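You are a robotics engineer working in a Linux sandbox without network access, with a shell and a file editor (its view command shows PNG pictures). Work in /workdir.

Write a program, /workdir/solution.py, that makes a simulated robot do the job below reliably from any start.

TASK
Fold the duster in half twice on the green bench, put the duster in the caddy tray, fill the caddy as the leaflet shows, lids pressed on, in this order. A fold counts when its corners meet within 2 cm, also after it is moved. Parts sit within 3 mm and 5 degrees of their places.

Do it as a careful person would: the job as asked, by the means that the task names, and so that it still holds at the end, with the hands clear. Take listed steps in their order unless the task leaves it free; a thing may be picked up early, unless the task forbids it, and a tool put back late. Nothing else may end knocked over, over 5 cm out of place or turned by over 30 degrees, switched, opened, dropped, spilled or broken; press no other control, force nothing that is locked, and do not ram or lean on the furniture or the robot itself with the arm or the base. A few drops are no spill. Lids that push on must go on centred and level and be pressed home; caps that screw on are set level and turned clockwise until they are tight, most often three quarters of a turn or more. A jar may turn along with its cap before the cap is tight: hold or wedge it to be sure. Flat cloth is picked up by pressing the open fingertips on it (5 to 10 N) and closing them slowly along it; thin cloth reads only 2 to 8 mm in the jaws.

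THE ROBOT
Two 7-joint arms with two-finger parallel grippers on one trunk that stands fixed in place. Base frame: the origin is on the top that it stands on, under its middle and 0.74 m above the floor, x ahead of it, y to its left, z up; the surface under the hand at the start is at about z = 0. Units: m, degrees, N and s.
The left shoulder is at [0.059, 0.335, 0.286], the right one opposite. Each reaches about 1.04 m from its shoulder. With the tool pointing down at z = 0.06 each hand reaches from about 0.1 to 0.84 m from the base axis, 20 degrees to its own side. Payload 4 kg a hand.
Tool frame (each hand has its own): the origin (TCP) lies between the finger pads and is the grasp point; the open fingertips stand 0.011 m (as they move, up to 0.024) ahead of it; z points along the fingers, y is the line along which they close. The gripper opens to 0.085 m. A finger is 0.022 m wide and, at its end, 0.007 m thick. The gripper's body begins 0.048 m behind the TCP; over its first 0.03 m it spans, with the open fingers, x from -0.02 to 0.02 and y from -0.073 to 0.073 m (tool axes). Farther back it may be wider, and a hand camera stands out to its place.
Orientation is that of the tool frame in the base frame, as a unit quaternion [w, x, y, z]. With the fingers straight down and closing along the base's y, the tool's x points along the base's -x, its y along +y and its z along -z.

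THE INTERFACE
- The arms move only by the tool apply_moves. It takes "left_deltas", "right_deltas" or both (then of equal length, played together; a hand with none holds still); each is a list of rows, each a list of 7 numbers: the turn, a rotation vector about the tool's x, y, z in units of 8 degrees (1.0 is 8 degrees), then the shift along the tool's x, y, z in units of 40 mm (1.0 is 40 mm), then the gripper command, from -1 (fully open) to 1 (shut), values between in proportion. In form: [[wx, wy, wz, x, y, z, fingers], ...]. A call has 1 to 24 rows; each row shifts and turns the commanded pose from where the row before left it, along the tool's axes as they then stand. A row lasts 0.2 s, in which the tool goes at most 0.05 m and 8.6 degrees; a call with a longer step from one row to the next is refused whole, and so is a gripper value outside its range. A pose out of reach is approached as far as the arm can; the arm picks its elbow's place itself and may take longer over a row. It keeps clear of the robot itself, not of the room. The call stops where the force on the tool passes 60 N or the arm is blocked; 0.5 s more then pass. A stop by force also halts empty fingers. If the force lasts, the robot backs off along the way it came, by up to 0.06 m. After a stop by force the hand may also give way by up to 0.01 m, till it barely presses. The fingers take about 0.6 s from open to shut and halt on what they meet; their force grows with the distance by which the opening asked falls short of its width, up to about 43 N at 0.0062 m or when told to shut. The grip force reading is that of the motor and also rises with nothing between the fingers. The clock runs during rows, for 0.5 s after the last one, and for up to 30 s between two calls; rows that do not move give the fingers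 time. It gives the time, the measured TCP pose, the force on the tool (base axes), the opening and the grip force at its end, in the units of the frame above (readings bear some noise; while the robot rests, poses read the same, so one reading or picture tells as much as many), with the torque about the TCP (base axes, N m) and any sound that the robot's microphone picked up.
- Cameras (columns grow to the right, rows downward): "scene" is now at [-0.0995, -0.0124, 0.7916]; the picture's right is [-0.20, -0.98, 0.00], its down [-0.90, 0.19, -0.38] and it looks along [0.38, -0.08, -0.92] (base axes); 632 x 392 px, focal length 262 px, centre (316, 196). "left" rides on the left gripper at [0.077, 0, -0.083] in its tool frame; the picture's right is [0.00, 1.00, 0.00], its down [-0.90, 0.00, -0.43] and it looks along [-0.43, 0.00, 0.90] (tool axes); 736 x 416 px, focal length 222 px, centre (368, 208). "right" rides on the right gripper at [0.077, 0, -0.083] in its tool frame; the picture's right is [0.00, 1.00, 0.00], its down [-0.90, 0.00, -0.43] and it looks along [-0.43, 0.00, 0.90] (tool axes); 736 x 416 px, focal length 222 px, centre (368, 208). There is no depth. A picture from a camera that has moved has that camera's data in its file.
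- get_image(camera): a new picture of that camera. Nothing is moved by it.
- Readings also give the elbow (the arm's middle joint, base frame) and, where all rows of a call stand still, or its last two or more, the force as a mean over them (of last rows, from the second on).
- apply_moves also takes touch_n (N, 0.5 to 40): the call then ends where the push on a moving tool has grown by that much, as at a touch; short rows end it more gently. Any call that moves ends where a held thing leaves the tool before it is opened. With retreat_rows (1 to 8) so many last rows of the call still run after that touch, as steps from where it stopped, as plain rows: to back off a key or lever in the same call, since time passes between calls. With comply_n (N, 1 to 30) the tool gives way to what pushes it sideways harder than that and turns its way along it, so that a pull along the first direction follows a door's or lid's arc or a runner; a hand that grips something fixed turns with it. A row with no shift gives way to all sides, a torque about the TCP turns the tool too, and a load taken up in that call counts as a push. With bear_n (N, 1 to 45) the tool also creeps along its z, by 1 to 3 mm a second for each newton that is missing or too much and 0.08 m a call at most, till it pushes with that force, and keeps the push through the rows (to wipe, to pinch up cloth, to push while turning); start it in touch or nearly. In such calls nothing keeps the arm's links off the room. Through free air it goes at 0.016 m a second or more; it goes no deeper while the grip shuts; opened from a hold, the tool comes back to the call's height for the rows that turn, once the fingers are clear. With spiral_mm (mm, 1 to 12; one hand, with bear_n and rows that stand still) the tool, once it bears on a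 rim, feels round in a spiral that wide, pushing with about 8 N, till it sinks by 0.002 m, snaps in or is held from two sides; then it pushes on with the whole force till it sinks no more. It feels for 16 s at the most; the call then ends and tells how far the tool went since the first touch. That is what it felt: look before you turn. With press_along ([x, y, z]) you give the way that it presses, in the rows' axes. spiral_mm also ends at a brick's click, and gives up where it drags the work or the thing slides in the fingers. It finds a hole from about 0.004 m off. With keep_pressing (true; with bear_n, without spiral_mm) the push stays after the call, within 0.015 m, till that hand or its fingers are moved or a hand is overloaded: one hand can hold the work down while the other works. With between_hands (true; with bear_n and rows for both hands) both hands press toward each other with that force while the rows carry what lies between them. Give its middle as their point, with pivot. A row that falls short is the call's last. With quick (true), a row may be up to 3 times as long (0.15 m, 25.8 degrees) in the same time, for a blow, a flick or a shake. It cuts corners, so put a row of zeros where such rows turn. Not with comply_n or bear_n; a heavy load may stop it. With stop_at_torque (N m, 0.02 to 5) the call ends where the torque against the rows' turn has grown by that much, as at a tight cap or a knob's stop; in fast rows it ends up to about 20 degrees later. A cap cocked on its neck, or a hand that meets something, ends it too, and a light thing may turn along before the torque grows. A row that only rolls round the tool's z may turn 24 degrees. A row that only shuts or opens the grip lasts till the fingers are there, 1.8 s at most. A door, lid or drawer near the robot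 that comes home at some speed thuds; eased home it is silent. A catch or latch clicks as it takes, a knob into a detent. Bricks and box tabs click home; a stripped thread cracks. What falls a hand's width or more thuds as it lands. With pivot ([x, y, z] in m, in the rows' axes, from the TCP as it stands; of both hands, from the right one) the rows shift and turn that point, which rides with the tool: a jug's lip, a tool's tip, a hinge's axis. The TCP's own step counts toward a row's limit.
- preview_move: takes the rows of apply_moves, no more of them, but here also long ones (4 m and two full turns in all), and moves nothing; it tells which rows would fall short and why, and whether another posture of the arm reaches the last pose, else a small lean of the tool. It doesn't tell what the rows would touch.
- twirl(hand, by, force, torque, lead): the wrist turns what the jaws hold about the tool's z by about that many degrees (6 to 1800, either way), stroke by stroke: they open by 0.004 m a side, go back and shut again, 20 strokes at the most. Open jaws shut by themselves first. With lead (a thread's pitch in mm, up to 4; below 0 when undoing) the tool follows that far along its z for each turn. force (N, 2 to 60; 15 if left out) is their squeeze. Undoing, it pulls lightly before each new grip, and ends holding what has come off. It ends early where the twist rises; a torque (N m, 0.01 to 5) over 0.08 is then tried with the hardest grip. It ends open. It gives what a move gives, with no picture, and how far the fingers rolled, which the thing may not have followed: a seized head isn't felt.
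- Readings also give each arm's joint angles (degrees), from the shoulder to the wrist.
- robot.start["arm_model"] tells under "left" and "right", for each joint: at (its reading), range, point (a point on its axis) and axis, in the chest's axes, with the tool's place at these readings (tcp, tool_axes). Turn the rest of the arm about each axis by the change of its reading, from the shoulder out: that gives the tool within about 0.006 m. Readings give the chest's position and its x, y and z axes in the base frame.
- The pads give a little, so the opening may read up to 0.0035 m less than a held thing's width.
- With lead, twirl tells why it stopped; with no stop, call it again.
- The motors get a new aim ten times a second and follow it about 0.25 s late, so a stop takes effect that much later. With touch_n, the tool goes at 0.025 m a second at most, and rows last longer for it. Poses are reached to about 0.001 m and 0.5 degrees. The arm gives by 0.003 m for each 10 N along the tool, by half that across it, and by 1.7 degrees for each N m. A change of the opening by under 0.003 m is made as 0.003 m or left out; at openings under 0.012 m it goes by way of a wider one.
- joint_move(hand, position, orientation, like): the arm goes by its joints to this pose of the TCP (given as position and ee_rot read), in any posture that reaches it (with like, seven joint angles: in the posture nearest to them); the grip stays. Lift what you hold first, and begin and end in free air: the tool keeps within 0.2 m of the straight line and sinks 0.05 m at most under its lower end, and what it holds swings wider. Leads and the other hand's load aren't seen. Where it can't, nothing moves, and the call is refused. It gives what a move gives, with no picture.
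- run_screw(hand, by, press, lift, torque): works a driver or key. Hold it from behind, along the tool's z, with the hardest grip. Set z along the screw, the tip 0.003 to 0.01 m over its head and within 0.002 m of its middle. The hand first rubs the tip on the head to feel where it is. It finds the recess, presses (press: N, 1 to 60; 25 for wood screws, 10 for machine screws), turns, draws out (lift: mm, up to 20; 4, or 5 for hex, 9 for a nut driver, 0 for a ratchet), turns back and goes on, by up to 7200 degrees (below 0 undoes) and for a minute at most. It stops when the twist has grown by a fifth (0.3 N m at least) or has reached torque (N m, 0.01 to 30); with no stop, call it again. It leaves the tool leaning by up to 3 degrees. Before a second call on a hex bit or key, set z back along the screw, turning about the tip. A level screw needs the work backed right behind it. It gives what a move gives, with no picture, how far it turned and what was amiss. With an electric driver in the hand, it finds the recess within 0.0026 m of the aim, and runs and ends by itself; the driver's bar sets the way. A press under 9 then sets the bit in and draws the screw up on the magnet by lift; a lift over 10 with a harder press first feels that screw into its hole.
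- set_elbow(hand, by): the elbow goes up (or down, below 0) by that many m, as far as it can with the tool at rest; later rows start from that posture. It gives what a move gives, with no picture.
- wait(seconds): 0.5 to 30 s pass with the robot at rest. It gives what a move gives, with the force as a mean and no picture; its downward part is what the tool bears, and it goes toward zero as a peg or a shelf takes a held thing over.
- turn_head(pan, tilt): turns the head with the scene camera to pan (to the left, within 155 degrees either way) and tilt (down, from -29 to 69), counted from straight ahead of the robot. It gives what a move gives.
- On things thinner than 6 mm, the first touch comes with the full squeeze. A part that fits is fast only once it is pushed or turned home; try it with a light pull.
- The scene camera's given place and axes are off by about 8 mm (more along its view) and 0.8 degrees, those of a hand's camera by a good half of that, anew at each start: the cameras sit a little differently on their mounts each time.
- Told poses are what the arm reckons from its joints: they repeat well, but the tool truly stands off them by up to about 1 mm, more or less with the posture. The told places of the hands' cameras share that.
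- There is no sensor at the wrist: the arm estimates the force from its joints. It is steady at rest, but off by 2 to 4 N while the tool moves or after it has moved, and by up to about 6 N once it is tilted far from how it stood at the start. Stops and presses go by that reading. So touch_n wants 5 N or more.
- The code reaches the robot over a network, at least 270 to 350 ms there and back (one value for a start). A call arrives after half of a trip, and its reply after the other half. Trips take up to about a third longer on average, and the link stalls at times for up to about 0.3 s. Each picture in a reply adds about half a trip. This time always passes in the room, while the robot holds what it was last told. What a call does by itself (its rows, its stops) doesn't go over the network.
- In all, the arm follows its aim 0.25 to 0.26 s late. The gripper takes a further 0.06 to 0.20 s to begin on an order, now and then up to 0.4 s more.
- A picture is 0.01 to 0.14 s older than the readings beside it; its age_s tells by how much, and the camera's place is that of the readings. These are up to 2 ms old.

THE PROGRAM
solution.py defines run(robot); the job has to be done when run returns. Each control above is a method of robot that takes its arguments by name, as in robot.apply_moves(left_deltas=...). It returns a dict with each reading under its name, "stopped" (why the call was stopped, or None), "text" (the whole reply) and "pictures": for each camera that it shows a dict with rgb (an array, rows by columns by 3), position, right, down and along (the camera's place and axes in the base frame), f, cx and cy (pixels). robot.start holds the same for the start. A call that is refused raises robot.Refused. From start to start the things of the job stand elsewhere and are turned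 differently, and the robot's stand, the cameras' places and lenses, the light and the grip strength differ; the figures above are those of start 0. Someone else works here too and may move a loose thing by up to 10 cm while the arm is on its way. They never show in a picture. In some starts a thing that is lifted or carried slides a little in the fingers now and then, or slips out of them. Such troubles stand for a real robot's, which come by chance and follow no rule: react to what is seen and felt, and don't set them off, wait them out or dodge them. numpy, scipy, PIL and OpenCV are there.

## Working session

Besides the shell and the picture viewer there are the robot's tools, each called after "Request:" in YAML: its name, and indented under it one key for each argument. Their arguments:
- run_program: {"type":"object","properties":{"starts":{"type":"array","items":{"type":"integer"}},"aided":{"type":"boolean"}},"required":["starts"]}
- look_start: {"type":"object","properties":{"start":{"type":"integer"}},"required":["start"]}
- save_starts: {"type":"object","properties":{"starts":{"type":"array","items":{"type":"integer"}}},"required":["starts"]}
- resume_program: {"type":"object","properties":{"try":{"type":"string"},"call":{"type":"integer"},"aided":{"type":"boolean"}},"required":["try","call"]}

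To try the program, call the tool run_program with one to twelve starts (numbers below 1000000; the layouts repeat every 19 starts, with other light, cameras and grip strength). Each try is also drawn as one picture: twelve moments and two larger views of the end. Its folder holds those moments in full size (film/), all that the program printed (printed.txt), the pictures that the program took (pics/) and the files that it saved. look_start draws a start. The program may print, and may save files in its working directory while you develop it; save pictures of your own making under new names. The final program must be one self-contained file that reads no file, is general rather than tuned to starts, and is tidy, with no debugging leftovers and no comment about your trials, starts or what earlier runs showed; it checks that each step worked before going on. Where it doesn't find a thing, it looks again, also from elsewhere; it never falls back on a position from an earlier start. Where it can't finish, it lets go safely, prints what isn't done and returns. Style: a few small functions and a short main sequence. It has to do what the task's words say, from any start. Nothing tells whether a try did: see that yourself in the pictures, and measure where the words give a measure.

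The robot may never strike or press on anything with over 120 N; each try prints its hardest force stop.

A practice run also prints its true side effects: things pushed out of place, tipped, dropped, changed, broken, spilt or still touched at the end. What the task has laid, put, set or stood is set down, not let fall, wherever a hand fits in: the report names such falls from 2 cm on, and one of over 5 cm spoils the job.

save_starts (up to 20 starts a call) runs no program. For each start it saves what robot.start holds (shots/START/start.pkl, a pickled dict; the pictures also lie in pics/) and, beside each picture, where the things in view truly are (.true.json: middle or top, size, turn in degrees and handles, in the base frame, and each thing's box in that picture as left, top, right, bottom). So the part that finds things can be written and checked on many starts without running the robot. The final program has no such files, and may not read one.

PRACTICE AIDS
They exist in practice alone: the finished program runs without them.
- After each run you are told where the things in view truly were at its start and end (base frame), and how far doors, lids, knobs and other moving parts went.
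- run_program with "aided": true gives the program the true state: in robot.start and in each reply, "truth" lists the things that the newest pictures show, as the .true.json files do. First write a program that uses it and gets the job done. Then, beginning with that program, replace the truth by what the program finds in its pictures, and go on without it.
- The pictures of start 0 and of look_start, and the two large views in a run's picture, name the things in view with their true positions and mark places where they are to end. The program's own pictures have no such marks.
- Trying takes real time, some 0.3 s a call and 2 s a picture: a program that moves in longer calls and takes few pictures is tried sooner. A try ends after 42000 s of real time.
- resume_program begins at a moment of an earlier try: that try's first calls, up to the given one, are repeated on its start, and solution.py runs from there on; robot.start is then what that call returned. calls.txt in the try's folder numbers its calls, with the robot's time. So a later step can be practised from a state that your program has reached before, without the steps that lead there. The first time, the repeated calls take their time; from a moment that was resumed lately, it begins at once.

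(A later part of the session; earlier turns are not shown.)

```bash
cd /workdir && cat src/10_geom.py src/20_arm.py src/30_rig.py
```

```text
import itertools
from contextlib import suppress
from dataclasses import dataclass, field, replace
from functools import cached_property

import cv2
import numpy as np
from numpy.linalg import inv
from scipy import ndimage, optimize
from scipy.spatial.transform import Rotation, Slerp

X, Y, Z = np.eye(3)
HANDS = ("left", "right")


class Trouble(Exception):
    """A step did not work out."""


class NoRoom(Trouble):
    """A step cannot be made in this way; nothing has been touched."""


# ---------------------------------------------------------------- geometry

def norm(v):
    return np.linalg.norm(v, axis=-1)


def unit(v):
    v = np.asarray(v, float)
    return v / np.maximum(norm(v), 1e-12)[..., None]


def turn(axis, degrees):
    return Rotation.from_rotvec(unit(axis) * np.radians(degrees)).as_matrix()


def pose(position, rotation=np.eye(3)):
    frame = np.eye(4)
    frame[:3, :3], frame[:3, 3] = rotation, position
    return frame


def shifted(frame, by):
    moved = frame.copy()
    moved[..., :3, 3] += by
    return moved


def raised(frame, height):
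    return shifted(frame, Z * max(height - frame[2, 3], 0))


def spun(degrees, axis=Z):
    return pose((0, 0, 0), turn(axis, degrees))


def about(point, motion):
    return pose(point) @ motion @ pose(-point)


def apply(frame, points):
    return np.asarray(points) @ np.swapaxes(frame[..., :3, :3], -1, -2) + (
        frame[..., None, :3, 3] if frame.ndim > 2 else frame[:3, 3])


def turned_by(frame):
    return np.degrees(np.arccos(np.clip((np.trace(frame[..., :3, :3], axis1=-2, axis2=-1) - 1) / 2, -1, 1)))


def angle_between(a, b):
    return np.degrees(np.arccos(np.clip(np.sum(unit(a) * unit(b), -1), -1, 1)))


def heading(degrees):
    return turn(Z, degrees) @ X


def bearing(v):
    return np.degrees(np.arctan2(v[1], v[0]))


def level(point, height=0.0):
    return np.array([point[0], point[1], height])


def downward(yaw=0.0, lean=0.0, roll=0.0):
    """Tool axes with the fingers down. The camera looks towards `yaw`; `lean` tips the fingers that way too."""
    return Rotation.from_euler("ZXY", [yaw, roll, -lean], degrees=True).as_matrix() * [-1, 1, -1]


def spaced(frames, speed, spin, ease=True):
    """Cut a path of poses per hand into rows of 0.2 s that all hands play together."""
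    legs = [np.maximum(norm(np.diff(f[:, :3, 3], axis=0)) / speed, np.degrees(Rotation.from_matrix(
        np.swapaxes(f[:-1, :3, :3], 1, 2) @ f[1:, :3, :3]).magnitude()) / spin) for f in frames]
    times = np.r_[0, np.cumsum(np.max(legs, axis=0) + 1e-5)]
    count = int(np.ceil(times[-1] / 0.2 * (4 / 3 if ease else 1)))
    middle = np.arange(count) + 0.5
    pace = np.minimum(1, np.minimum(middle, count - middle) * 4 / count) if ease else np.ones(count)
    when = np.minimum(np.r_[0, np.cumsum(pace)] / pace.sum() * times[-1], times[-1])
    paths = []
    for f in frames:
        path = np.tile(np.eye(4), (count + 1, 1, 1))
        path[:, :3, :3] = Slerp(times, Rotation.from_matrix(f[:, :3, :3]))(when).as_matrix()
        path[:, :3, 3] = np.transpose([np.interp(when, times, f[:, k, 3]) for k in range(3)])
        paths.append(path)
    return paths


def rough_rows(*paths):
    """Paths cut finely enough to plan with."""
    return spaced([np.array([p[0], *p]) for p in paths], 0.15, 50, ease=False)


# ---------------------------------------------------------------- the arms and the room

FULL_OPEN = 0.085


def fingertip(opening):
    """How far the fingertips stand ahead of the TCP."""
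    return float(np.interp(opening, [0, 0.02, 0.04, 0.06, 0.075, 0.085], [0.0245, 0.0242, 0.0227, 0.0195, 0.0153, 0.011]))


def hand_balls(opening):
    """The gripper and its camera as balls (x, y, z, radius) in the tool frame."""
    half, tip = opening / 2, fingertip(opening)
    finger = [(x, half + 0.004 + 0.12 * back, tip - 0.004 - back, 0.004 + 0.12 * back)
              for back in (0, 0.008, 0.017, 0.027) for x in (-0.007 + 0.12 * back, 0.007 - 0.12 * back)]
    finger += [(0, half + 0.014, tip - 0.045, 0.015), (0, 0.034 + half / 2, tip - 0.07, 0.017),
               (0, 0.05, -0.078, 0.02), (0.05, 0.028, -0.16, 0.032), (0.085, 0.01, -0.09, 0.027)]
    finger = np.array(finger)
    return np.vstack([finger, finger * [1, -1, 1, 1], [(0, 0, -0.085, 0.039), (0, 0, -0.125, 0.042)]])


class Arm:
    """Kinematics of one arm; every method takes whole batches of joint angles."""

    def __init__(self, model, chest):
        self.zero = np.radians(model["at"])
        self.low, self.high = np.radians(model["range"]).T
        self.points, self.axes = np.add(model["point"], chest), unit(model["axis"])
        self.tool = pose(np.add(model["tcp"], chest), Rotation.from_matrix(np.transpose(model["tool_axes"])).as_matrix())
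        self.twists = np.zeros((7, 4, 4))
        self.twists[:, :3, :3] = np.cross(np.eye(3), self.axes[:, None])
        self.twists[:, :3, 3] = np.cross(self.points, self.axes)

    def forward(self, q):
        angle = (q - self.zero)[..., None, None]
        links = np.eye(4) + np.sin(angle) * self.twists + (1 - np.cos(angle)) * (self.twists @ self.twists)
        for i in range(1, 7):
            links[:, i] = links[:, i - 1] @ links[:, i]
        points = (links[..., :3, :3] @ self.points[..., None])[..., 0] + links[..., :3, 3]
        return links[:, 6] @ self.tool, points, (links[..., :3, :3] @ self.axes[..., None])[..., 0]

    def solve(self, goal, q, rounds):
        """Move the joints as little as possible towards the goal, as the arm itself does."""
        for _ in range(rounds):
            tool, points, axes = self.forward(q)
            twist = Rotation.from_matrix(goal[:3, :3] @ np.swapaxes(tool[:, :3, :3], 1, 2)).as_rotvec()
            error = np.c_[goal[:3, 3] - tool[:, :3, 3], 0.3 * twist]
            if norm(error).max() < 3e-4:
                break
            effect = np.concatenate([np.cross(axes, tool[:, None, :3, 3] - points), 0.3 * axes], axis=2)
            step = (effect @ np.linalg.solve(np.swapaxes(effect, 1, 2) @ effect + 1e-4 * np.eye(6), error[..., None]))[..., 0]
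            q = np.clip(q + step / np.maximum(1, np.abs(step).max(1, keepdims=True) / 0.4), self.low, self.high)
        return q, norm(error) < 1e-3

    def postures(self, goal):
        """A spread of elbow-up postures that reach the goal."""
        seeds = np.random.default_rng(0).uniform([-90, 10, -60, 60, -120, -20, -170], [90, 60, 60, 120, 120, 90, 170], (60, 7))
        q, reached = self.solve(goal, np.radians(seeds), 30)
        return q[reached & (self.forward(q)[1][:, 3, 2] > 0.33)]

    def slack(self, q):
        """Degrees left to the nearest joint stop or to the stretched elbow."""
        left = np.degrees(np.minimum(q - self.low, self.high - q))
        return (left - [8, 5, 8, 3, 8, 5, 8]).min(axis=-1).clip(max=np.degrees(q[..., 3]) - 18)

    def elbow_up(self, tools):
        """Shoulder, elbow and wrist for tool poses, with the elbow as high as it goes."""
        shoulder, wrist = self.points[1], apply(tools, [(0, 0, -0.31)])[:, 0]
        upper, fore = norm(self.points[[3, 5]] - self.points[[1, 3]])
        span, along = norm(wrist - shoulder)[:, None], unit(wrist - shoulder)
        ahead = (upper ** 2 - fore ** 2 + span ** 2) / (2 * span)
        aside = unit(Z - along[:, 2:] * along) * np.sqrt(np.maximum(upper ** 2 - ahead ** 2, 0))
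        return np.stack([shoulder + 0 * wrist, shoulder + ahead * along + aside, wrist], axis=1)


def arm_balls(joints, tool, hand):
    """The links from shoulder over elbow to wrist, and the hand, as balls: centres per posture, and radii."""
    ends = np.concatenate([joints, apply(tool, [(0, 0, -0.142)])], axis=1)
    share = np.linspace(0, 1, 7)[:, None]
    links = [ends[:, k, None] * (1 - share) + ends[:, k + 1, None] * share for k in range(3)]
    radii = np.r_[np.linspace(0.06, 0.072, 7), np.linspace(0.06, 0.046, 7), np.linspace(0.05, 0.045, 7), hand[:, 3]]
    return np.concatenate(links + [apply(tool, hand[:, :3])], axis=1), radii


def box_distance(points, low, high):
    outside = np.maximum(np.subtract(low, points), points - np.asarray(high))
    return norm(np.maximum(outside, 0)) + np.minimum(outside.max(axis=-1), 0)


@dataclass
class Room:
    """The furniture, which stands in a fixed way round the board, and the caddy on that board."""
    board: np.ndarray
    caddy: np.ndarray
    leaflet: tuple = (-0.33, 0.28)    # from where to where along the bench the leaflet may stand

    def distance(self, points):
        p, c = points - self.board[:3, 3], (points - self.caddy[:3, 3]) @ self.caddy[:3, :3]
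        boxes = [(p, (0.028, -0.6, 0.66), (0.4, 0.49, 2)),                                                       # wall shelves
                 (p, (0.12, 0.42, 0.60), (0.4, 0.47, 2)), (p, (0.12, -0.44, 0.60), (0.4, -0.39, 2)),             # their brackets
                 (p, (0.14, 0.77, -1), (0.4, 1.3, 0.27)), (p, (-0.2, 0.66, -1), (0.07, 0.75, 0.02)),             # the next table's things
                 (p, (-0.21, -0.283, -1), (0.11, 0.187, 0.012)), (c, (-0.098, -0.18, -1), (0.098, 0.0, 0.028)),  # board, deck
                 (c, (-0.098, -0.022, -1), (0.098, -0.016, 0.04)), (c, (-0.098, 0.174, -1), (0.098, 0.18, 0.04)),    # tray walls
                 (c, (-0.098, -0.022, -1), (-0.092, 0.18, 0.04)), (c, (0.092, -0.022, -1), (0.098, 0.18, 0.04)),
                 (p, (-1, -1, 0.3), (0.4, -0.56, 2)),                                                            # room for the elbow
                 (points, (-0.2, -0.045, -1), (0.05, 0.045, 1))]                                                 # the head's post
        leaflet = np.maximum(box_distance(p, (0.127, self.leaflet[0], -1), (0.4, self.leaflet[1], 0.27)),
                             (p - [0.127, 0, 0]) @ unit([-0.265, 0, 0.145]))
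        return np.min([box_distance(*box) for box in boxes] + [leaflet, 0.37 - p[..., 0], p[..., 1] + 0.578, p[..., 2]], axis=0)


def ball_gap(centres, radii, others, other_radii):
    """Smallest gap between two sets of balls, per posture."""
    square = (centres ** 2).sum(-1)[..., None] + (others ** 2).sum(-1)[..., None, :] - 2 * centres @ np.swapaxes(others, -1, -2)
    return (np.sqrt(np.maximum(square, 0)) - radii[:, None] - other_radii).min(axis=(-1, -2))


class Rig:
    """The robot with what it knows of its surroundings: it plans, moves and looks."""

    def __init__(self, robot):
        self.robot, self.state = robot, robot.start
        self.arms = {h: Arm(robot.start["arm_model"][h], robot.start["chest position"]) for h in HANDS}
        self.opening = dict.fromkeys(HANDS, FULL_OPEN)      # the opening last asked for
        self.mount = {}                                     # corrections before and after a camera's told place
        self.white = {}                                     # each camera's white balance
        self.room, self.parts, self.heard = None, [], []

    def tool(self, hand):
        w, x, y, z = self.state[hand + "_ee_rot"]
        return pose(self.state[hand + "_position"], Rotation.from_quat([x, y, z, w]).as_matrix())

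    def joints(self, hand):
        return np.radians(self.state[hand + "_joint angles"])

    def width(self, hand):
        return self.state[hand + "_grip_width"]

    def force(self, hand):
        return np.array(self.state[hand + "_wrist_force"])

    # planning

    def body(self, hand, q):
        tool, points, _ = self.arms[hand].forward(q)
        return arm_balls(points[:, [1, 3, 5]], tool, hand_balls(self.opening[hand]))

    def gaps(self, centres, radii, ignore=()):
        """Smallest gap from sets of balls to the room and the loose things."""
        distances = [self.room.distance(centres)]
        for part in self.parts:
            if part.frame is not None and part not in ignore:
                distances.append(part.shape.solids[0].distance(apply(inv(part.frame), centres)))
        return (np.min(distances, axis=0) - radii).min(axis=-1)

    def own_gaps(self, centres, radii):
        """Smallest gap from an arm to both shoulder columns and to itself."""
        columns = np.array([self.arms[h].points[1] - Z * z for h in HANDS for z in np.arange(0, 0.29, 0.04)])
        return np.minimum(ball_gap(centres[:, 11:], radii[11:], columns, np.full(len(columns), 0.056)),
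                          ball_gap(centres[:, 21:], radii[21:], centres[:, :7], np.full(7, 0.055)))

    def clearance(self, hand, q, ignore=()):
        """Smallest gap to the room, the loose things and the robot itself, per posture. Parts or hands may be ignored."""
        centres, radii = self.body(hand, q)
        gaps, other = [self.gaps(centres, radii, ignore), self.own_gaps(centres, radii)], HANDS[hand == "left"]
        if other not in ignore:
            gaps.append(ball_gap(centres, radii + 0.01, *self.body(other, self.joints(other)[None])))
        return np.min(gaps, axis=0)

    def stance(self, tips, yaws, leans, square=False):
        """Poses that put shut fingertips on given points, leaning as little off the wish as reach and room allow.

        Square hands keep both fingertips level. Also gives the worst shortfall, in metres."""
        hands, shut = list(tips), hand_balls(0.02)[hand_balls(0.02)[:, 2] < -0.015]
        wish = np.array([(leans[h], 0.0) for h in hands])

        def poses(tilts):
            axes = [downward(yaws[h], *tilt) for h, tilt in zip(hands, tilts.reshape(-1, 2) * [1, not square])]
            return [pose(tips[h] - r[:, 2] * fingertip(0), r) for h, r in zip(hands, axes)]

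        def shortfalls(tilts):
            bodies, short = [], []
            for hand, tool in zip(hands, poses(tilts)):
                joints = self.arms[hand].elbow_up(tool[None])
                centres, radii = arm_balls(joints, tool[None], shut)
                span = norm(joints[0, 2] - joints[0, 0])
                room = (self.room.distance(centres[0]) - radii).min()
                short += [span - 0.68, 0.31 - span, 0.012 - room]
                bodies += [centres, radii]
            return np.maximum(short + ([0.03 - ball_gap(*bodies)[0]] if len(hands) > 1 else []), 0)

        tilts = optimize.least_squares(lambda t: np.r_[t - wish.ravel(), 5000 * shortfalls(t)], wish.ravel(), max_nfev=40).x
        return dict(zip(hands, poses(tilts))), shortfalls(tilts).max()

    def follow(self, hand, q, rows, gap, ignore=()):
        """Trace rows from each posture; gives the postures on the way and the joint slack (below 0: no good)."""
        arm, trace, fine = self.arms[hand], [q], np.ones(len(q), bool)
        for frame in rows[1:]:
            q = q.copy()
            if fine.any():
                q[fine], fine[fine] = arm.solve(frame, q[fine], 6)
            fine &= np.abs(q - trace[-1]).max(axis=1) < 0.45
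            trace.append(q)
        trace, ramp = np.stack(trace, axis=1), 0.003 * (np.arange(len(rows)) - 2)
        slack = np.where(fine, arm.slack(trace[:, 1:]).min(axis=1), -1)
        for i in np.flatnonzero(slack > 0):
            gaps = self.clearance(hand, trace[i], ignore)
            if (gaps < np.minimum(gap, np.minimum(gaps[0] + ramp, max(gaps[-1], 0.007) + ramp[::-1]))).any():
                slack[i] = -1
        return trace, slack

    def traces(self, hand, rows, ignore=()):
        """The ways in which the arm can play these rows, best first, and their merits."""
        arm, q = self.arms[hand], self.arms[hand].postures(rows[0])
        q = q[(arm.slack(q) > 0) & (self.clearance(hand, q, ignore) > 0.002)] if len(q) else q
        if len(q) == 0:
            return q[:, None], []
        trace, slack = self.follow(hand, q, rows, -0.002, ignore)
        elbows = arm.forward(trace.reshape(-1, 7))[1][:, 3].reshape(len(q), -1, 3)
        merit = (np.minimum(slack, 20) + 40 * elbows[:, 0, 2] + 400 * self.room.distance(elbows).min(axis=1).clip(max=0.125)
                 - 3 * np.abs(q - self.joints(hand)).max(axis=1))
        order = [i for i in np.argsort(-merit) if slack[i] > 0]
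        return trace[order], merit[order]

    def way(self, hand, frames, ignore=()):
        """A clear way to the first pose, in a posture from which straight moves lead through the others, or None.

        It has three parts: straight legs, postures to swing through, and straight legs again."""
        here, q, work = self.tool(hand), self.joints(hand)[None], rough_rows(frames)[0]
        for top in (0, 0.1, 0.135, 0.17, 0.22):
            legs = [raised(here, top), raised(frames[0], top), frames[0]]
            trace, slack = self.follow(hand, q, rough_rows([here, *legs])[0], 0.012)
            if slack[0] > 0 and self.follow(hand, trace[:, -1], work, -0.002, ignore)[1][0] > 2:
                return legs, [], []
        for start, end in ((0.15, 0.15), (0.15, 0), (0, 0.15), (0.25, 0.15)):
            trace, slack = self.follow(hand, q, rough_rows([here, raised(here, start)])[0], 0.012)
            goals = self.traces(hand, rough_rows([raised(frames[0], end), *frames])[0], ignore)[0][:, 0]
            if slack[0] > 0 and (swings := self.swing_route(hand, trace[0, -1], goals)):
                return [raised(here, start)], swings, [raised(frames[0], end), frames[0]]
        return None

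    def paired_postures(self, paths):
        """Postures from which both arms can play their paths together without meeting."""
        options = [self.traces(h, rows, ignore=HANDS) for h, rows in zip(HANDS, rough_rows(*(paths[h] for h in HANDS)))]
        bodies = [[self.body(h, trace[::2]) for trace in traces[:20]] for h, (traces, _) in zip(HANDS, options)]
        best, chosen = -np.inf, None
        for (i, left), (j, right) in itertools.product(*map(enumerate, bodies)):
            merit = options[0][1][i] + options[1][1][j]
            if merit + 30 > best and (gap := ball_gap(*left, *right).min()) > 0.012 and merit + min(500 * gap, 30) > best:
                best, chosen = merit + min(500 * gap, 30), {"left": options[0][0][i, 0], "right": options[1][0][j, 0]}
        return chosen

    def swing_route(self, hand, q, goals):
        """Postures, joined by clear joint moves, that lead from one to any of the goal postures."""
        if len(goals) == 0:
            return None
        arm, rng = self.arms[hand], np.random.default_rng(1)
        gaps = [self.clearance(hand, p[None])[0] for p in (q, goals[0])]

        def clear(a, b, margin):
            path = np.linspace(a, b, 3 + int(np.abs(b - a).max() / 0.06))
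            away = np.minimum(np.abs(path - q).max(axis=1), np.abs(path[:, None] - np.array(goals)).max(axis=2).min(axis=1))
            return (self.clearance(hand, path) > np.minimum(margin, min(gaps) - 0.004 + 0.1 * away)).all()

        for goal in goals[:8]:
            if clear(q, goal, 0.025):
                return [goal]
        for margin, attempt in itertools.product((0.025, 0.008), range(0, 400, 2)):
            goal = goals[attempt // 2 % min(4, len(goals))]
            middle = (q + goal) / 2 + np.radians([0, -15, 0, -10, 0, 0, 0])
            vias = [np.clip(middle + side * (goal - q) + rng.normal(0, 0.15 + attempt / 500, 7), arm.low + 0.2, arm.high - 0.2)
                    for side in ([0] if attempt < 100 else [-0.4, 0.4])]
            if all(clear(a, b, margin) for a, b in zip([q, *vias], [*vias, goal])):
                return [*vias, goal]
        return None

    # moving

    def command(self, hand):
        return 1 - 2 * self.opening[hand] / FULL_OPEN

    def play(self, rows, **options):
        """Run rows, and make sure that nothing cut them short but a touch or a seat that they felt for."""
        for first in range(0, len(next(iter(rows.values()))), 24):
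            self.state = self.robot.apply_moves(
                **{h + "_deltas": np.asarray(r, float)[first:first + 24].tolist() for h, r in rows.items()}, **options)
            self.heard.append(str(self.state.get("heard")))
            stop = self.state["stopped"] or next((f"{k}: {v}" for k, v in self.state.items() if "out of reach" in k), None)
            if stop and ("as much as was asked" in stop or "it sank" in stop):
                return True
            if stop:
                raise Trouble(stop)
        return False

    def glide(self, paths, speed=0.15, spin=30, **options):
        """Move hands together along straight legs, starting and ending gently. Tells whether a touch ended it."""
        frames = spaced([np.array([self.tool(h), *p]) for h, p in paths.items()], speed, spin, ease="touch_n" not in options)
        rows = {}
        for hand, path in zip(paths, frames):
            steps = inv(path[:-1]) @ path[1:]
            rows[hand] = np.c_[Rotation.from_matrix(steps[:, :3, :3]).as_rotvec(degrees=True) / 8, steps[:, :3, 3] / 0.04,
                               np.full(len(steps), self.command(hand))]
        return self.play(rows, **options)

    def jaws(self, openings, rows=1, **options):
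        """Bring the fingers to these openings, spread over so many rows."""
        moves = {}
        for hand, opening in openings.items():
            before = 1 - 2 * min(self.width(hand), FULL_OPEN) / FULL_OPEN
            self.opening[hand] = opening
            moves[hand] = np.c_[np.zeros((rows, 6)), np.linspace(before, self.command(hand), rows + 1)[1:].clip(-1, 1)]
        self.play(moves, **options)

    def swing(self, hand, goal):
        """Go to a posture by the joints, in pieces short enough to stay near the straight line."""
        q = self.joints(hand)
        tools = self.arms[hand].forward(np.linspace(q, goal, 15))[0]
        line = np.linspace(tools[0, :3, 3], tools[-1, :3, 3], 15)
        if norm(tools[:, :3, 3] - line).max() > 0.14 or tools[:, 2, 3].min() < line[:, 2].min() - 0.035:
            self.swing(hand, (q + goal) / 2)
            return self.swing(hand, goal)
        x, y, z, w = Rotation.from_matrix(tools[-1, :3, :3]).as_quat().tolist()
        try:
            self.state = self.robot.joint_move(hand=hand, position=tools[-1, :3, 3].tolist(), orientation=[w, x, y, z],
                                               like=np.degrees(goal).tolist())
        except self.robot.Refused as refusal:
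            raise Trouble(f"joint move refused: {refusal}") from None
        if self.state["stopped"]:
            raise Trouble(self.state["stopped"])

    def go(self, hand, way):
        before, swings, after = way
        if len(before) and np.abs(np.array(before) - self.tool(hand)).max() > 0.002:
            self.glide({hand: before}, 0.2, 40)
        for q in swings:
            self.swing(hand, q)
        if len(after):
            self.glide({hand: after}, 0.2, 40)

    def travel(self, hand, *frames, ignore=()):
        """Go through free air to the first pose, ready to go on through the others."""
        if not (way := self.way(hand, frames, ignore)):
            raise NoRoom(f"the {hand} arm has no clear way to {frames[0][:3, 3].round(2)}")
        self.go(hand, way)

    def line_up(self, paths):
        """Bring one hand or both to the start of their paths."""
        if len(paths) == 1:
            return self.travel(*paths, *next(iter(paths.values())))
        goals = self.paired_postures(paths)
        for hand in HANDS:
            if not goals or not (swings := self.swing_route(hand, self.joints(hand), [goals[hand]])):
                raise NoRoom("the arms cannot work together there")
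            self.go(hand, ([], swings, paths[hand][:1]))

    def settle(self, hand, frame, within=0.0005):
        """Take out what is left of the error after a move."""
        for _ in range(3):
            error = inv(self.tool(hand)) @ frame
            if norm(error[:3, 3]) < within and Rotation.from_matrix(error[:3, :3]).magnitude() < 12 * within:
                return
            self.glide({hand: [frame]}, 0.05, 15)
```

```bash
cd /workdir && cat dev/cloth_notes.py dev/exp11.py dev/t_drag.py dev/lg.sh dev/build.sh dev/devlib.py
```

```text
STARTS={0: [0.4246, 0.1769, 0.2967], 1: [0.4418, 0.1262, 0.2593], 2: [0.4563, 0.056, 0.2677], 3: [0.4394, 0.1358, 0.2863], 4: [0.4511, 0.089, 0.2742], 5: [0.4522, 0.0832, 0.3067], 6: [0.3758, 0.0249, 0.2672], 7: [0.4154, 0.1979, 0.2984], 8: [0.3738, 0.0318, 0.3255], 9: [0.4453, 0.1134, 0.2506], 10: [0.5443, 0.2646, 0.2614], 11: [0.4461, 0.1124, 0.2299], 12: [0.5435, 0.009, 0.3041], 13: [0.4335, 0.1531, 0.2801], 14: [0.5361, 0.0898, 0.2304], 15: [0.3685, 0.0771, 0.3325], 16: [0.4225, 0.181, 0.3017], 17: [0.4461, 0.1124, 0.2301], 18: [0.5351, 0.0937, 0.2929]}
def which(rig): return min(STARTS,key=lambda s:norm(np.subtract(STARTS[s],rig.robot.start['left_position'])))
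def mm(a): return str(np.round(np.array(a)*1000).astype(int).tolist()).replace(', ',',')
def tc(rig):
    t=true_things(rig,'duster') if rig.robot.truth else None
    return (np.array(t[0]['own_corners']),t[0]) if t else (None,None)
def cnote(rig,tag,hands,cam='left'):
    if not rig.robot.truth: return
    rig.robot.get_image(camera=cam); C,t=tc(rig)
    if C is None: return
    log('   ',tag,rig.robot.n,mm(C-tips_of(rig,list(hands))[0]*[1,1,0]))
def vnote(rig,view,layers):
    C,t=tc(rig); s=''
    if C is not None:
        D=norm(C[:,None]-C); s=f"open {t['lies_open']} "
        if layers==2: s+='GAP '+mm([np.sort(D[i])[1] for i in (1,3)])+' z'+mm(C[:,2])
        elif layers==4 or D.max()<.08: s+='GAP '+mm(D.max())+' '+mm(C-C[2]*[1,1,0])
        elif t['lies_open']>.8: s+='off '+mm([norm((C-q)[:,:2]).min() for q in view.quad])+' z'+mm(C[:,2])
        else: s+=' '.join(f"{np.argmin(norm(C-c.point))}{'h' if c.hemmed else '-'}{norm(C-c.point).min()*1000:.0f}" for c in view.corners)
    log('VIEW',rig.robot.n,'t',round(rig.robot.t),'L',layers,mm(view.middle[:2]-[0,rig.room.board[1,3]]),*([mm(view.size),'bl',mm(view.blunt),'w',mm(view.waviness),'hem',mm(view.hem_depth())] if view.waviness<.03 else []),s)
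def truth_of(rig,part,m):
    T=rig.robot.truth or []; T=T['things'] if isinstance(T,dict) else T
    T=[t for t in T if t['name'].split()[-1]==part.name.split()[-1] and t['name'].split()[0] in('small','polish','shine') and ('bottle' not in part.name or part.name in t['name'])]
    return min(T,key=lambda t:norm(m-t['centre'])) if T else None
def note(rig,tag,part,frame,q,ref):
    m=part.middle(frame); T=truth_of(rig,part,m)
    log(' ',tag,rig.robot.n,'q',round(q,2),'d',((m-part.middle(ref))*1000).round(1),'ang',round(angle_between(frame[:3,2],ref[:3,2]),1),*(['true-est',((T['centre']-m)*1000).round(1),'tilt',T['tilt']] if T else []))
def prepare(rig):
    rig.folded=False
    rig.room=Room(*[search_station([look(rig,'scene')],(.42,-.13,0),.25,.012)]*2)
    rig.glide({h:[pose(level(rig.tool(h)[:3,3],.24),downward())] for h in HANDS})
    rig.travel('left',pose(rig.room.board[:3,3]+[-.02,.5,.2],downward(0,-15)))
    Pi,T=zip(*[(view(rig,HAND,p),rig.tool(HAND)) for p in SURVEY[HAND]])
    rig.room.caddy=search_station(Pi,rig.room.caddy[:3,3],.04,.004)
    calibrate(rig,HAND,Pi,T,.02); find_leaflet(rig.room,Pi); log('caddy',rig.room.caddy[:3,3],bearing(rig.room.caddy[:3,0]),rig.room.leaflet)
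    rig.parts=leaflet_parts(); survey(rig,rig.parts,Pi)
    stand_back(rig,-.3)
    Pi,T=zip(*[(view(rig,'left',p),rig.tool('left')) for p in SURVEY['left']])
    calibrate(rig,'left',Pi,T,.0005); log('caddy',rig.room.caddy[:3,3],bearing(rig.room.caddy[:3,0]))
    middle=np.array([.39,rig.room.board[1,3]+.5,0])
    rig.travel('left',pose(middle+[0,-.06,.25],downward(200,-15)))
    return middle
C1=dict(stow_inset=.009,stow_open=.035); C2=dict(stow_inset=.014,stow_open=.045); K=dict(stow='keep')
def run(robot):
    rig=Rig(Spy(robot)); w=which(rig); v=dict([C1,C2,C1,K][w%4],flap=[.055,.045,.065][w%3]); P.update(v); log(w,v)
    try: do_duster(rig,prepare(rig))
    except Trouble as e: log('END',e)
    except Exception:
        import traceback; log('CRASH',traceback.format_exc())
    rig.robot.turn_head(pan=-150,tilt=-25); rig.robot.get_image(camera='scene')
import sys; sys.path.insert(0,'/workdir/dev')
from t_top import *
import re
ns['mm']=lambda a:np.round(np.array(a)*1000).astype(int).tolist(); ns['log']=lambda *a:None
for s in sys.argv[2].split(','):
    run=f'runs/{sys.argv[1]}_start{s}'; r=Rec(ns,run); txt=open(run+'/log.txt').read()
    m=re.search(r'calibrate left (\[.*?\])',txt); v=np.array(eval(m[1]))/1000
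    r.rig.mount['left']=(np.eye(4),nudge(v[3:])); c=level(r.true('care caddy')[0]['centre']); r.rig.room=Room(pose(c),pose(c)); o=s
    for n in [int(m) for m in re.findall(r'VIEW (\d+)',txt)][:4 if s in('5','12') else 1]:
        I=[i for i,x in enumerate(r.shots) if x['cam']=='left' and x['call']<=n][-2:]
        P=[r.pic(i) for i in I]; d=[t for t in r.shots[I[-1]]['truth'] if t['name']=='duster'][0]; V=TopView(P,d['centre']); C=np.array(d['own_corners'])
        ns['drag_along']=lambda rig,view,spot,goal:f" | {n}: corner {norm(C-spot).argmin()} {norm(C-spot).min()*1000:.0f} {ns['mm'](spot[:2]-[0,c[1]])}->{ns['mm'](goal[:2]-[0,c[1]])} folds {len(V.folds())}/{len(V.outline)}"
        o+=draw_out(r.rig,V)
    print(o)
#!/bin/bash
# lg.sh run start : compact log
sed -E 's/^\[ *[0-9]+\] //; s/np.float64//g; s/; the commanded pose is now the measured one//; s/, /,/g' runs/$1_start$2/log.txt | cut -c1-${3:-120}
#!/bin/bash
cd /workdir; cat $(ls src/*.py | grep -v 99_) dev/devlib.py "$@" > solution.py; python3 -m py_compile solution.py
python3 dev/dups.py; python3 -m pyflakes solution.py 2>/dev/null | grep -i undefined; true
import pickle, time, sys
_T0=time.time()
_LOG=open('log.txt','w') if __name__!='__main__' else sys.stdout
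def log(*a):
    print(f'[{time.time()-_T0:5.0f}]',*[np.round(x,4).tolist() if isinstance(x,(np.ndarray,np.floating,float)) else x for x in a],file=_LOG,flush=True)
class Spy:
    def __init__(s,robot):
        s._r=robot; s.start=robot.start; s.Refused=robot.Refused; s.n=0; s.truth=robot.start.get('truth'); s.f=open('calls.pkl','wb'); s.t=0
        pickle.dump(('start',{},{k:v for k,v in robot.start.items() if k!='pictures'}),s.f)
    def __getattr__(s,n):
        def f(**kw):
            s.n+=1
            r=getattr(s._r,n)(**kw)
            s.t=r.get('time_s',s.t)
            if 'truth' in r and r['pictures']: s.truth=r['truth']
            d={k:v for k,v in r.items() if k!='pictures'}; d['cams']={c:{k:v for k,v in p.items() if k!='rgb'} for c,p in r['pictures'].items()}
            pickle.dump((n,kw,d),s.f); s.f.flush()
            if r.get('stopped') and 'as much' not in r['stopped']: log('  call',s.n,r['stopped'])
            for k,v in r.items():
                if 'sound' in k or 'heard' in k or 'out of reach' in k: log('  call',s.n,k,v)
            return r
        return f
def true_things(rig,name):
    T=rig.robot.truth; T=T['things'] if isinstance(T,dict) else T
    return [t for t in T if t['name']==name]
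def true_duster(rig,cam='scene',tag=''):
    rig.robot.get_image(camera=cam); t=true_things(rig,'duster')
    if t:
        C=np.array(t[0]['own_corners']); log(tag,'call',rig.robot.n,'t',rig.robot.t,'duster',t[0]['own_corners'],t[0]['lies_open'],t[0]['top_z']); return C
def info(rig,h,tag=''):
    L=rig.state; log(tag,h,'call',rig.robot.n,'t',L['time_s'],'p',L[h+'_position'],'F',L[h+'_wrist_force'],'w',L[h+'_grip_width'],'g',L[h+'_gripper_force'],'J',L[h+'_joint angles'])
```

```bash
cd /workdir && cat dev/ed.py | head -20; python3 - <<'E'
import re
p='src/85_cloth.py'; s=open(p).read()
s=s.replace("""    for goal in (beside(rig, x, y) for x in (0.28, 0.4, 0.52, 0.65) for y in (0.25, 0.35, 0.56)):
""","""    for goal in (beside(rig, x, y) for x in (0.28, 0.4, 0.65) for y in (0.35, 0.56, 0.35 if x > 0.5 else 0.27)):
""")
open(p,'w').write(s)
E
dev/build.sh dev/cloth_notes.py dev/exp11.py; python3 dev/t_drag.py 022 0,1,2,3,4,5,6,8,9,10,11,12
```

```text
def sub(p,*pairs):
    p=p if '/' in p else [f for f in __import__('glob').glob('/workdir/src/*.py') if p in f][0]
    s=open(p).read()
    for a,b in zip(pairs[::2],pairs[1::2]):
        assert s.count(a)==1,(p,a,s.count(a)); s=s.replace(a,b)
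    open(p,'w').write(s)
0 | 32: corner 3 18 [403, 451]->[650, 350] folds 317/610
1 | 29: corner 3 14 [433, 438]->[650, 350] folds 266/585
2 | 29: corner 3 15 [444, 443]->[650, 350] folds 321/653
3 | 33: corner 3 15 [393, 456]->[650, 350] folds 325/623
4 | 34: corner 3 16 [426, 422]->[650, 350] folds 284/598
5 | 31: corner 3 13 [414, 405]->[280, 270] folds 372/681 | 45: corner 0 17 [352, 425]->[280, 350] folds 343/909 | 63: corner 0 16 [360, 416]->[280, 270] folds 315/885 | 92: corner 2 34 [495, 547]->[650, 560] folds 467/920
6 | 32: corner 3 16 [416, 457]->[650, 350] folds 352/671
8 | 31: corner 3 16 [349, 457]->[400, 270] folds 274/620
9 | 34: corner 3 17 [440, 463]->[650, 350] folds 301/573
10 | 30: corner 3 16 [467, 435]->[650, 350] folds 287/591
11 | 31: corner 3 16 [388, 401]->[280, 270] folds 313/616Traceback (most recent call last):
  File "/workdir/dev/t_drag.py", line 13, in <module>
    o+=draw_out(r.rig,V)
       ~~~~~~~~^^^^^^^^^
  File "/tmp/all.py", line 1515, in draw_out
    raise Trouble("the duster is out of reach")
Trouble: the duster is out of reach
```

```bash
cd /workdir && for s in 0 5 8 11 12; do echo "== $s"; dev/lg.sh 022 $s 170 | grep -E "VIEW|TROUBLE|END|CRASH|drag|no room" | head -8; done; grep -n "def draw_out" -A16 dev/old_85_v2.py; cat dev/t_views.py dev/t_top.py
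```

```text
== 0
VIEW 32 t 77 L None [378,527] [167,106,159,175] bl [28,2,15,2] w 17 hem 41 open 0.25 3-53 3h3 2-53
VIEW 46 t 101 L None [515,444] [207,286,171,260] bl [13,25,29,4] w 24 hem 13 open 0.58 0h4 3h3 1h2
VIEW 70 t 158 L None [395,448] [292,214,295,230] bl [3,1,2,3] w 15 hem 5 open 0.76 0-14 3h2 2h2 1-15
VIEW 93 t 215 L None [547,464] [297,232,288,228] bl [5,3,2,8] w 18 hem 10 open 0.78 0h2 3h2 2-15 1h2
VIEW 116 t 281 L None [399,446] [292,215,297,231] bl [4,1,3,4] w 9 hem 5 open 0.76 3h2 2h1 1-15
VIEW 139 t 338 L None [548,462] [297,214,288,225] bl [8,3,1,10] w 24 hem 9 open 0.74 0h1 3h2 2-15 1h2
VIEW 162 t 398 L None [405,452] [290,223,298,266] bl [5,5,4,4] w 7 hem 5 open 0.82 off [8,3,2,2] z[1,1,1,1]
VIEW 185 t 461 L None [543,462] [297,223,286,220] bl [6,4,5,6] w 26 hem 8 open 0.76 0h2 3h2 2-14 1h2
== 5
VIEW 31 t 85 L None [415,486] [150,152,119,155] bl [5,15,8,16] w 28 hem 23 open 0.25 3-2 2-43
VIEW 45 t 110 L None [497,429] [245,211,313,152] bl [0,19,4,23] w 19 hem 6 open 0.53 0h3 3-55 2-43 1-37 1-88
TROUBLE stopped in row 12 (right hand): the held thing left the tool
VIEW 63 t 148 L None [496,435] [241,213,293,159] bl [1,35,6,22] w 22 hem 6 open 0.54 0h3 3-55 2-44 1-40
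TROUBLE stopped in row 4 (left hand): the held thing left the tool
VIEW 92 t 218 L None [393,441] [243,241,252,192] bl [4,15,7,4] w 14 hem 6 open 0.61 0-17 3h1 2-45 1-44
VIEW 117 t 276 L None [544,466] [251,278,260,215] bl [5,3,21,1] w 18 hem 5 open 0.71 0h2 3h1 2-43 1-33
VIEW 142 t 335 L None [405,455] [252,256,249,244] bl [1,12,3,4] w 11 hem 5 open 0.72 0-15 3h1 2-44
== 8
VIEW 31 t 75 L None [339,539] [167,114,177,160] bl [30,4,19,0] w 16 hem 39 open 0.25 0-15 3h2 2-39 1-10
VIEW 45 t 99 L None [511,442] [172,269,222,245] bl [3,11,26,1] w 24 hem 5 open 0.58 0-39 0h2 3h2 1h1
VIEW 69 t 162 L None [391,445] [290,221,292,232] bl [2,7,3,1] w 7 hem 8 open 0.75 0-50 3h1 2h2
VIEW 92 t 221 L None [544,461] [296,254,292,212] bl [6,3,4,6] w 24 hem 6 open 0.79 0h1 3-5 2-14 1h5
VIEW 115 t 281 L None [402,447] [292,224,296,259] bl [4,5,4,2] w 17 hem 5 open 0.82 off [20,26,1,0] z[1,1,1,3]
VIEW 138 t 334 L None [550,460] [297,203,287,209] bl [7,3,2,4] w 26 hem 11 open 0.71 0h1 3-7 1h2
VIEW 161 t 387 L None [395,451] [287,234,296,206] bl [0,8,7,0] w 10 hem 6 open 0.73 0-16 3h4 2h2
VIEW 184 t 440 L None [552,453] [295,249,290,213] bl [6,3,4,2] w 5 hem 12 open 0.77 0h2 3-14 2-15 1h1
== 11
VIEW 31 t 92 L None [388,478] [163,211,120,123] bl [5,38,9,12] w 22 hem 35 open 0.25 0-17 3h2 1-7
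VIEW 44 t 115 L None [476,428] [192,262,163,292] bl [18,27,31,0] w 26 hem 19 open 0.53 0h3 3-55 3h1 1-3
VIEW 68 t 178 L None [391,446] [293,236,295,237] bl [8,10,3,3] w 12 hem 5 open 0.77 3h1 2h2 1-39
VIEW 91 t 243 L None [561,459] [294,239,294,200] bl [5,4,1,1] w 4 hem 6 open 0.73 0-14 3-51 1-16
VIEW 115 t 301 L None [404,452] [286,230,296,239] bl [7,10,6,5] w 10 hem 11 open 0.78 3h2 2h2 1-30
VIEW 138 t 360 L None [559,464] [290,196,293,194] bl [3,6,4,1] w 11 hem 6 open 0.67 0-14 3-31 2-5 1-16
VIEW 162 t 422 L None [391,452] [283,207,299,243] bl [6,7,6,4] w 9 hem 10 open 0.74 0-31 3h1 2-3 1-31
VIEW 185 t 480 L None [553,467] [294,215,289,220] bl [6,7,5,4] w 6 hem 6 open 0.73 0h1 2-3 1h2
== 12
VIEW 31 t 78 L None [399,493] [32,189,203,150] bl [2,2,49,13] w 20 hem 52 open 0.21 3-2 2-34
VIEW 46 t 106 L None [538,414] [201,191,192,245] bl [2,19,6,28] w 22 hem 42 open 0.42 0h3 3h1 1-28
TROUBLE stopped in row 3 (left hand): the held thing left the tool
VIEW 75 t 174 L None [425,440] [264,284,270,260] bl [1,4,8,4] w 18 hem 5 open 0.84 off [5,33,25,3] z[1,1,1,2]
VIEW 99 t 233 L None [537,459] [267,262,270,218] bl [5,0,4,8] w 14 hem 7 open 0.75 0h1 3h1 2h7 1-32
  no room
TROUBLE stopped in row 4 (left hand): the held thing left the tool
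VIEW 128 t 300 L None [418,454] [247,286,298,250] bl [3,5,7,4] w 5 hem 6 open 0.82 off [15,24,5,4] z[1,2,4,4]
103:def draw_out(rig, view):
104-    """Draw the heap out by the corner that has the longest way to go."""
105-    goals = [beside(rig, x, y) for x in (0.28, P['pull']) for y in (0.35, 0.56)]
106-    corners = view.corners or [view.corner_towards(unit(level(goal - view.middle))) for goal in goals]
107-    corner, goal = max(itertools.product(corners, goals), key=lambda pair: 0.15 * pair[0].hemmed + 0.1 * (pair[1] is goals[2])
108-                       + (pair[1] - pair[0].point) @ unit(pair[0].point - view.middle))
109-    return drag_along(rig, view, corner.point + 0.014 * unit(corner.sides.sum(axis=0)), goal)
110-
111-
112-def untuck(rig, view):
113-    """Draw the open duster away from its bluntest corner, which rolls that out."""
114-    lead = np.roll(view.quad, 2, axis=0)[view.blunt.argmax()]
115-    away = unit(lead - level(view.middle))
116-    spot = lead - 0.1 * away
117-    drag_along(rig, view, spot, spot + 0.07 * away)
118-    return view.middle + 0.07 * away
119-
# montage of all overviews of runs: t_views.py run starts...
import sys; sys.path.insert(0,'/workdir/dev')
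from t_top import *
import re
out=[]
for s in sys.argv[2].split(','):
    run=f'runs/{sys.argv[1]}_start{s}'; r=Rec(ns,run)
    calls_=[int(m) for m in re.findall(r'VIEW (\d+)',open(run+'/log.txt').read())]
    if len(sys.argv)>3: calls_=calls_[slice(*[int(x) if x else None for x in sys.argv[3].split(':')])]
    for n in calls_:
        I=[i for i,x in enumerate(r.shots) if x['cam']=='left' and x['call']<=n][-2:]
        P=[r.pic(i) for i in I]; d=[t for t in r.shots[I[-1]]['truth'] if t['name']=='duster']
        if not d: continue
        d=d[0]; V=TopView(P,d['centre']); out.append(show(V,P[1:],d['own_corners'],text=f'{s}/{n}'))
cv2.imwrite('v/a.png',grid(out[:20],int(sys.argv[4]) if len(sys.argv)>4 else 5))
import sys; sys.path.insert(0,'/workdir/dev')
from rec import *
ns=load_src(); globals().update({k:v for k,v in ns.items() if k[:2]!='__'})
def show(V,pics,truth=None,half=.19,scale=1,text=''):
    st=np.arange(half,-half,-.001/scale); g=np.stack(np.meshgrid(st,st,[0],indexing='ij'),-1)[:,:,0]+level(V.middle,V.origin[2])
    im=np.mean([sample(bgr(p),p.project(g)) for p in pics],0).astype(np.uint8); px=lambda P:(half-(np.array(P)-V.middle)[...,[1,0]])*1000*scale
    dots(im,px(V.outline[::6]),(255,255,255))
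    if truth is not None:
        for k,q in enumerate(px(truth)): dots(im,q,(255,0,255),r=2); cv2.putText(im,f'{k}:{truth[k][2]*1000:.0f}',tuple((q+[3,-3+8*(k%2)]).astype(int)),0,.35,(255,0,255),1)
    for c in V.corners:
        for s in c.sides: cv2.line(im,tuple(px(c.point).astype(int)),tuple(px(c.point+.02*s).astype(int)),(255,0,0) if c.hemmed else (255,255,0),2)
    cv2.putText(im,f'{text} {(V.size*1000).round()} w{V.waviness*1000:.0f} h{V.hem_depth()*1000:.0f}',(3,12),0,.42,(255,255,255),1); return im
def grid(ims,n):
    ims=ims+[ims[0]*0]*(-len(ims)%n); return np.vstack([np.hstack(ims[i:i+n]) for i in range(0,len(ims),n)])
if __name__=='__main__':
    out=[]
    for run in sorted(glob.glob('runs/013_start*'))+sorted(glob.glob('runs/012_start[0125]')):
        r=Rec(ns,run); I=[i for i,x in enumerate(r.shots) if x['cam']=='left' and x['meta']['position'][2]>.3 and x['meta']['position'][1]>.2]
        if not I: continue
        r.pic(I[0])
        for i in I[-1:] if '013' in run else I:
            p=r.pic(i); d=[t for t in r.shots[i]['truth'] if t['name']=='duster'][0]; V=TopView([p],d['centre']); out.append(show(V,[p],d['own_corners'],text=run[5:]))
            print(run[5:],[((np.array(c.info[0])*100).astype(int).tolist(),round(c.info[1]),round(1000*norm(c.point-d['own_corners']).min())) for c in V.free_corners()])
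    cv2.imwrite('v/a.png',grid(out[:20],5))
```

```bash
cd /workdir && python3 dev/t_views.py 022 0,1,5,8,11,12 0:3 6 2>&1 | tail -3
```

```text
(no output)
```

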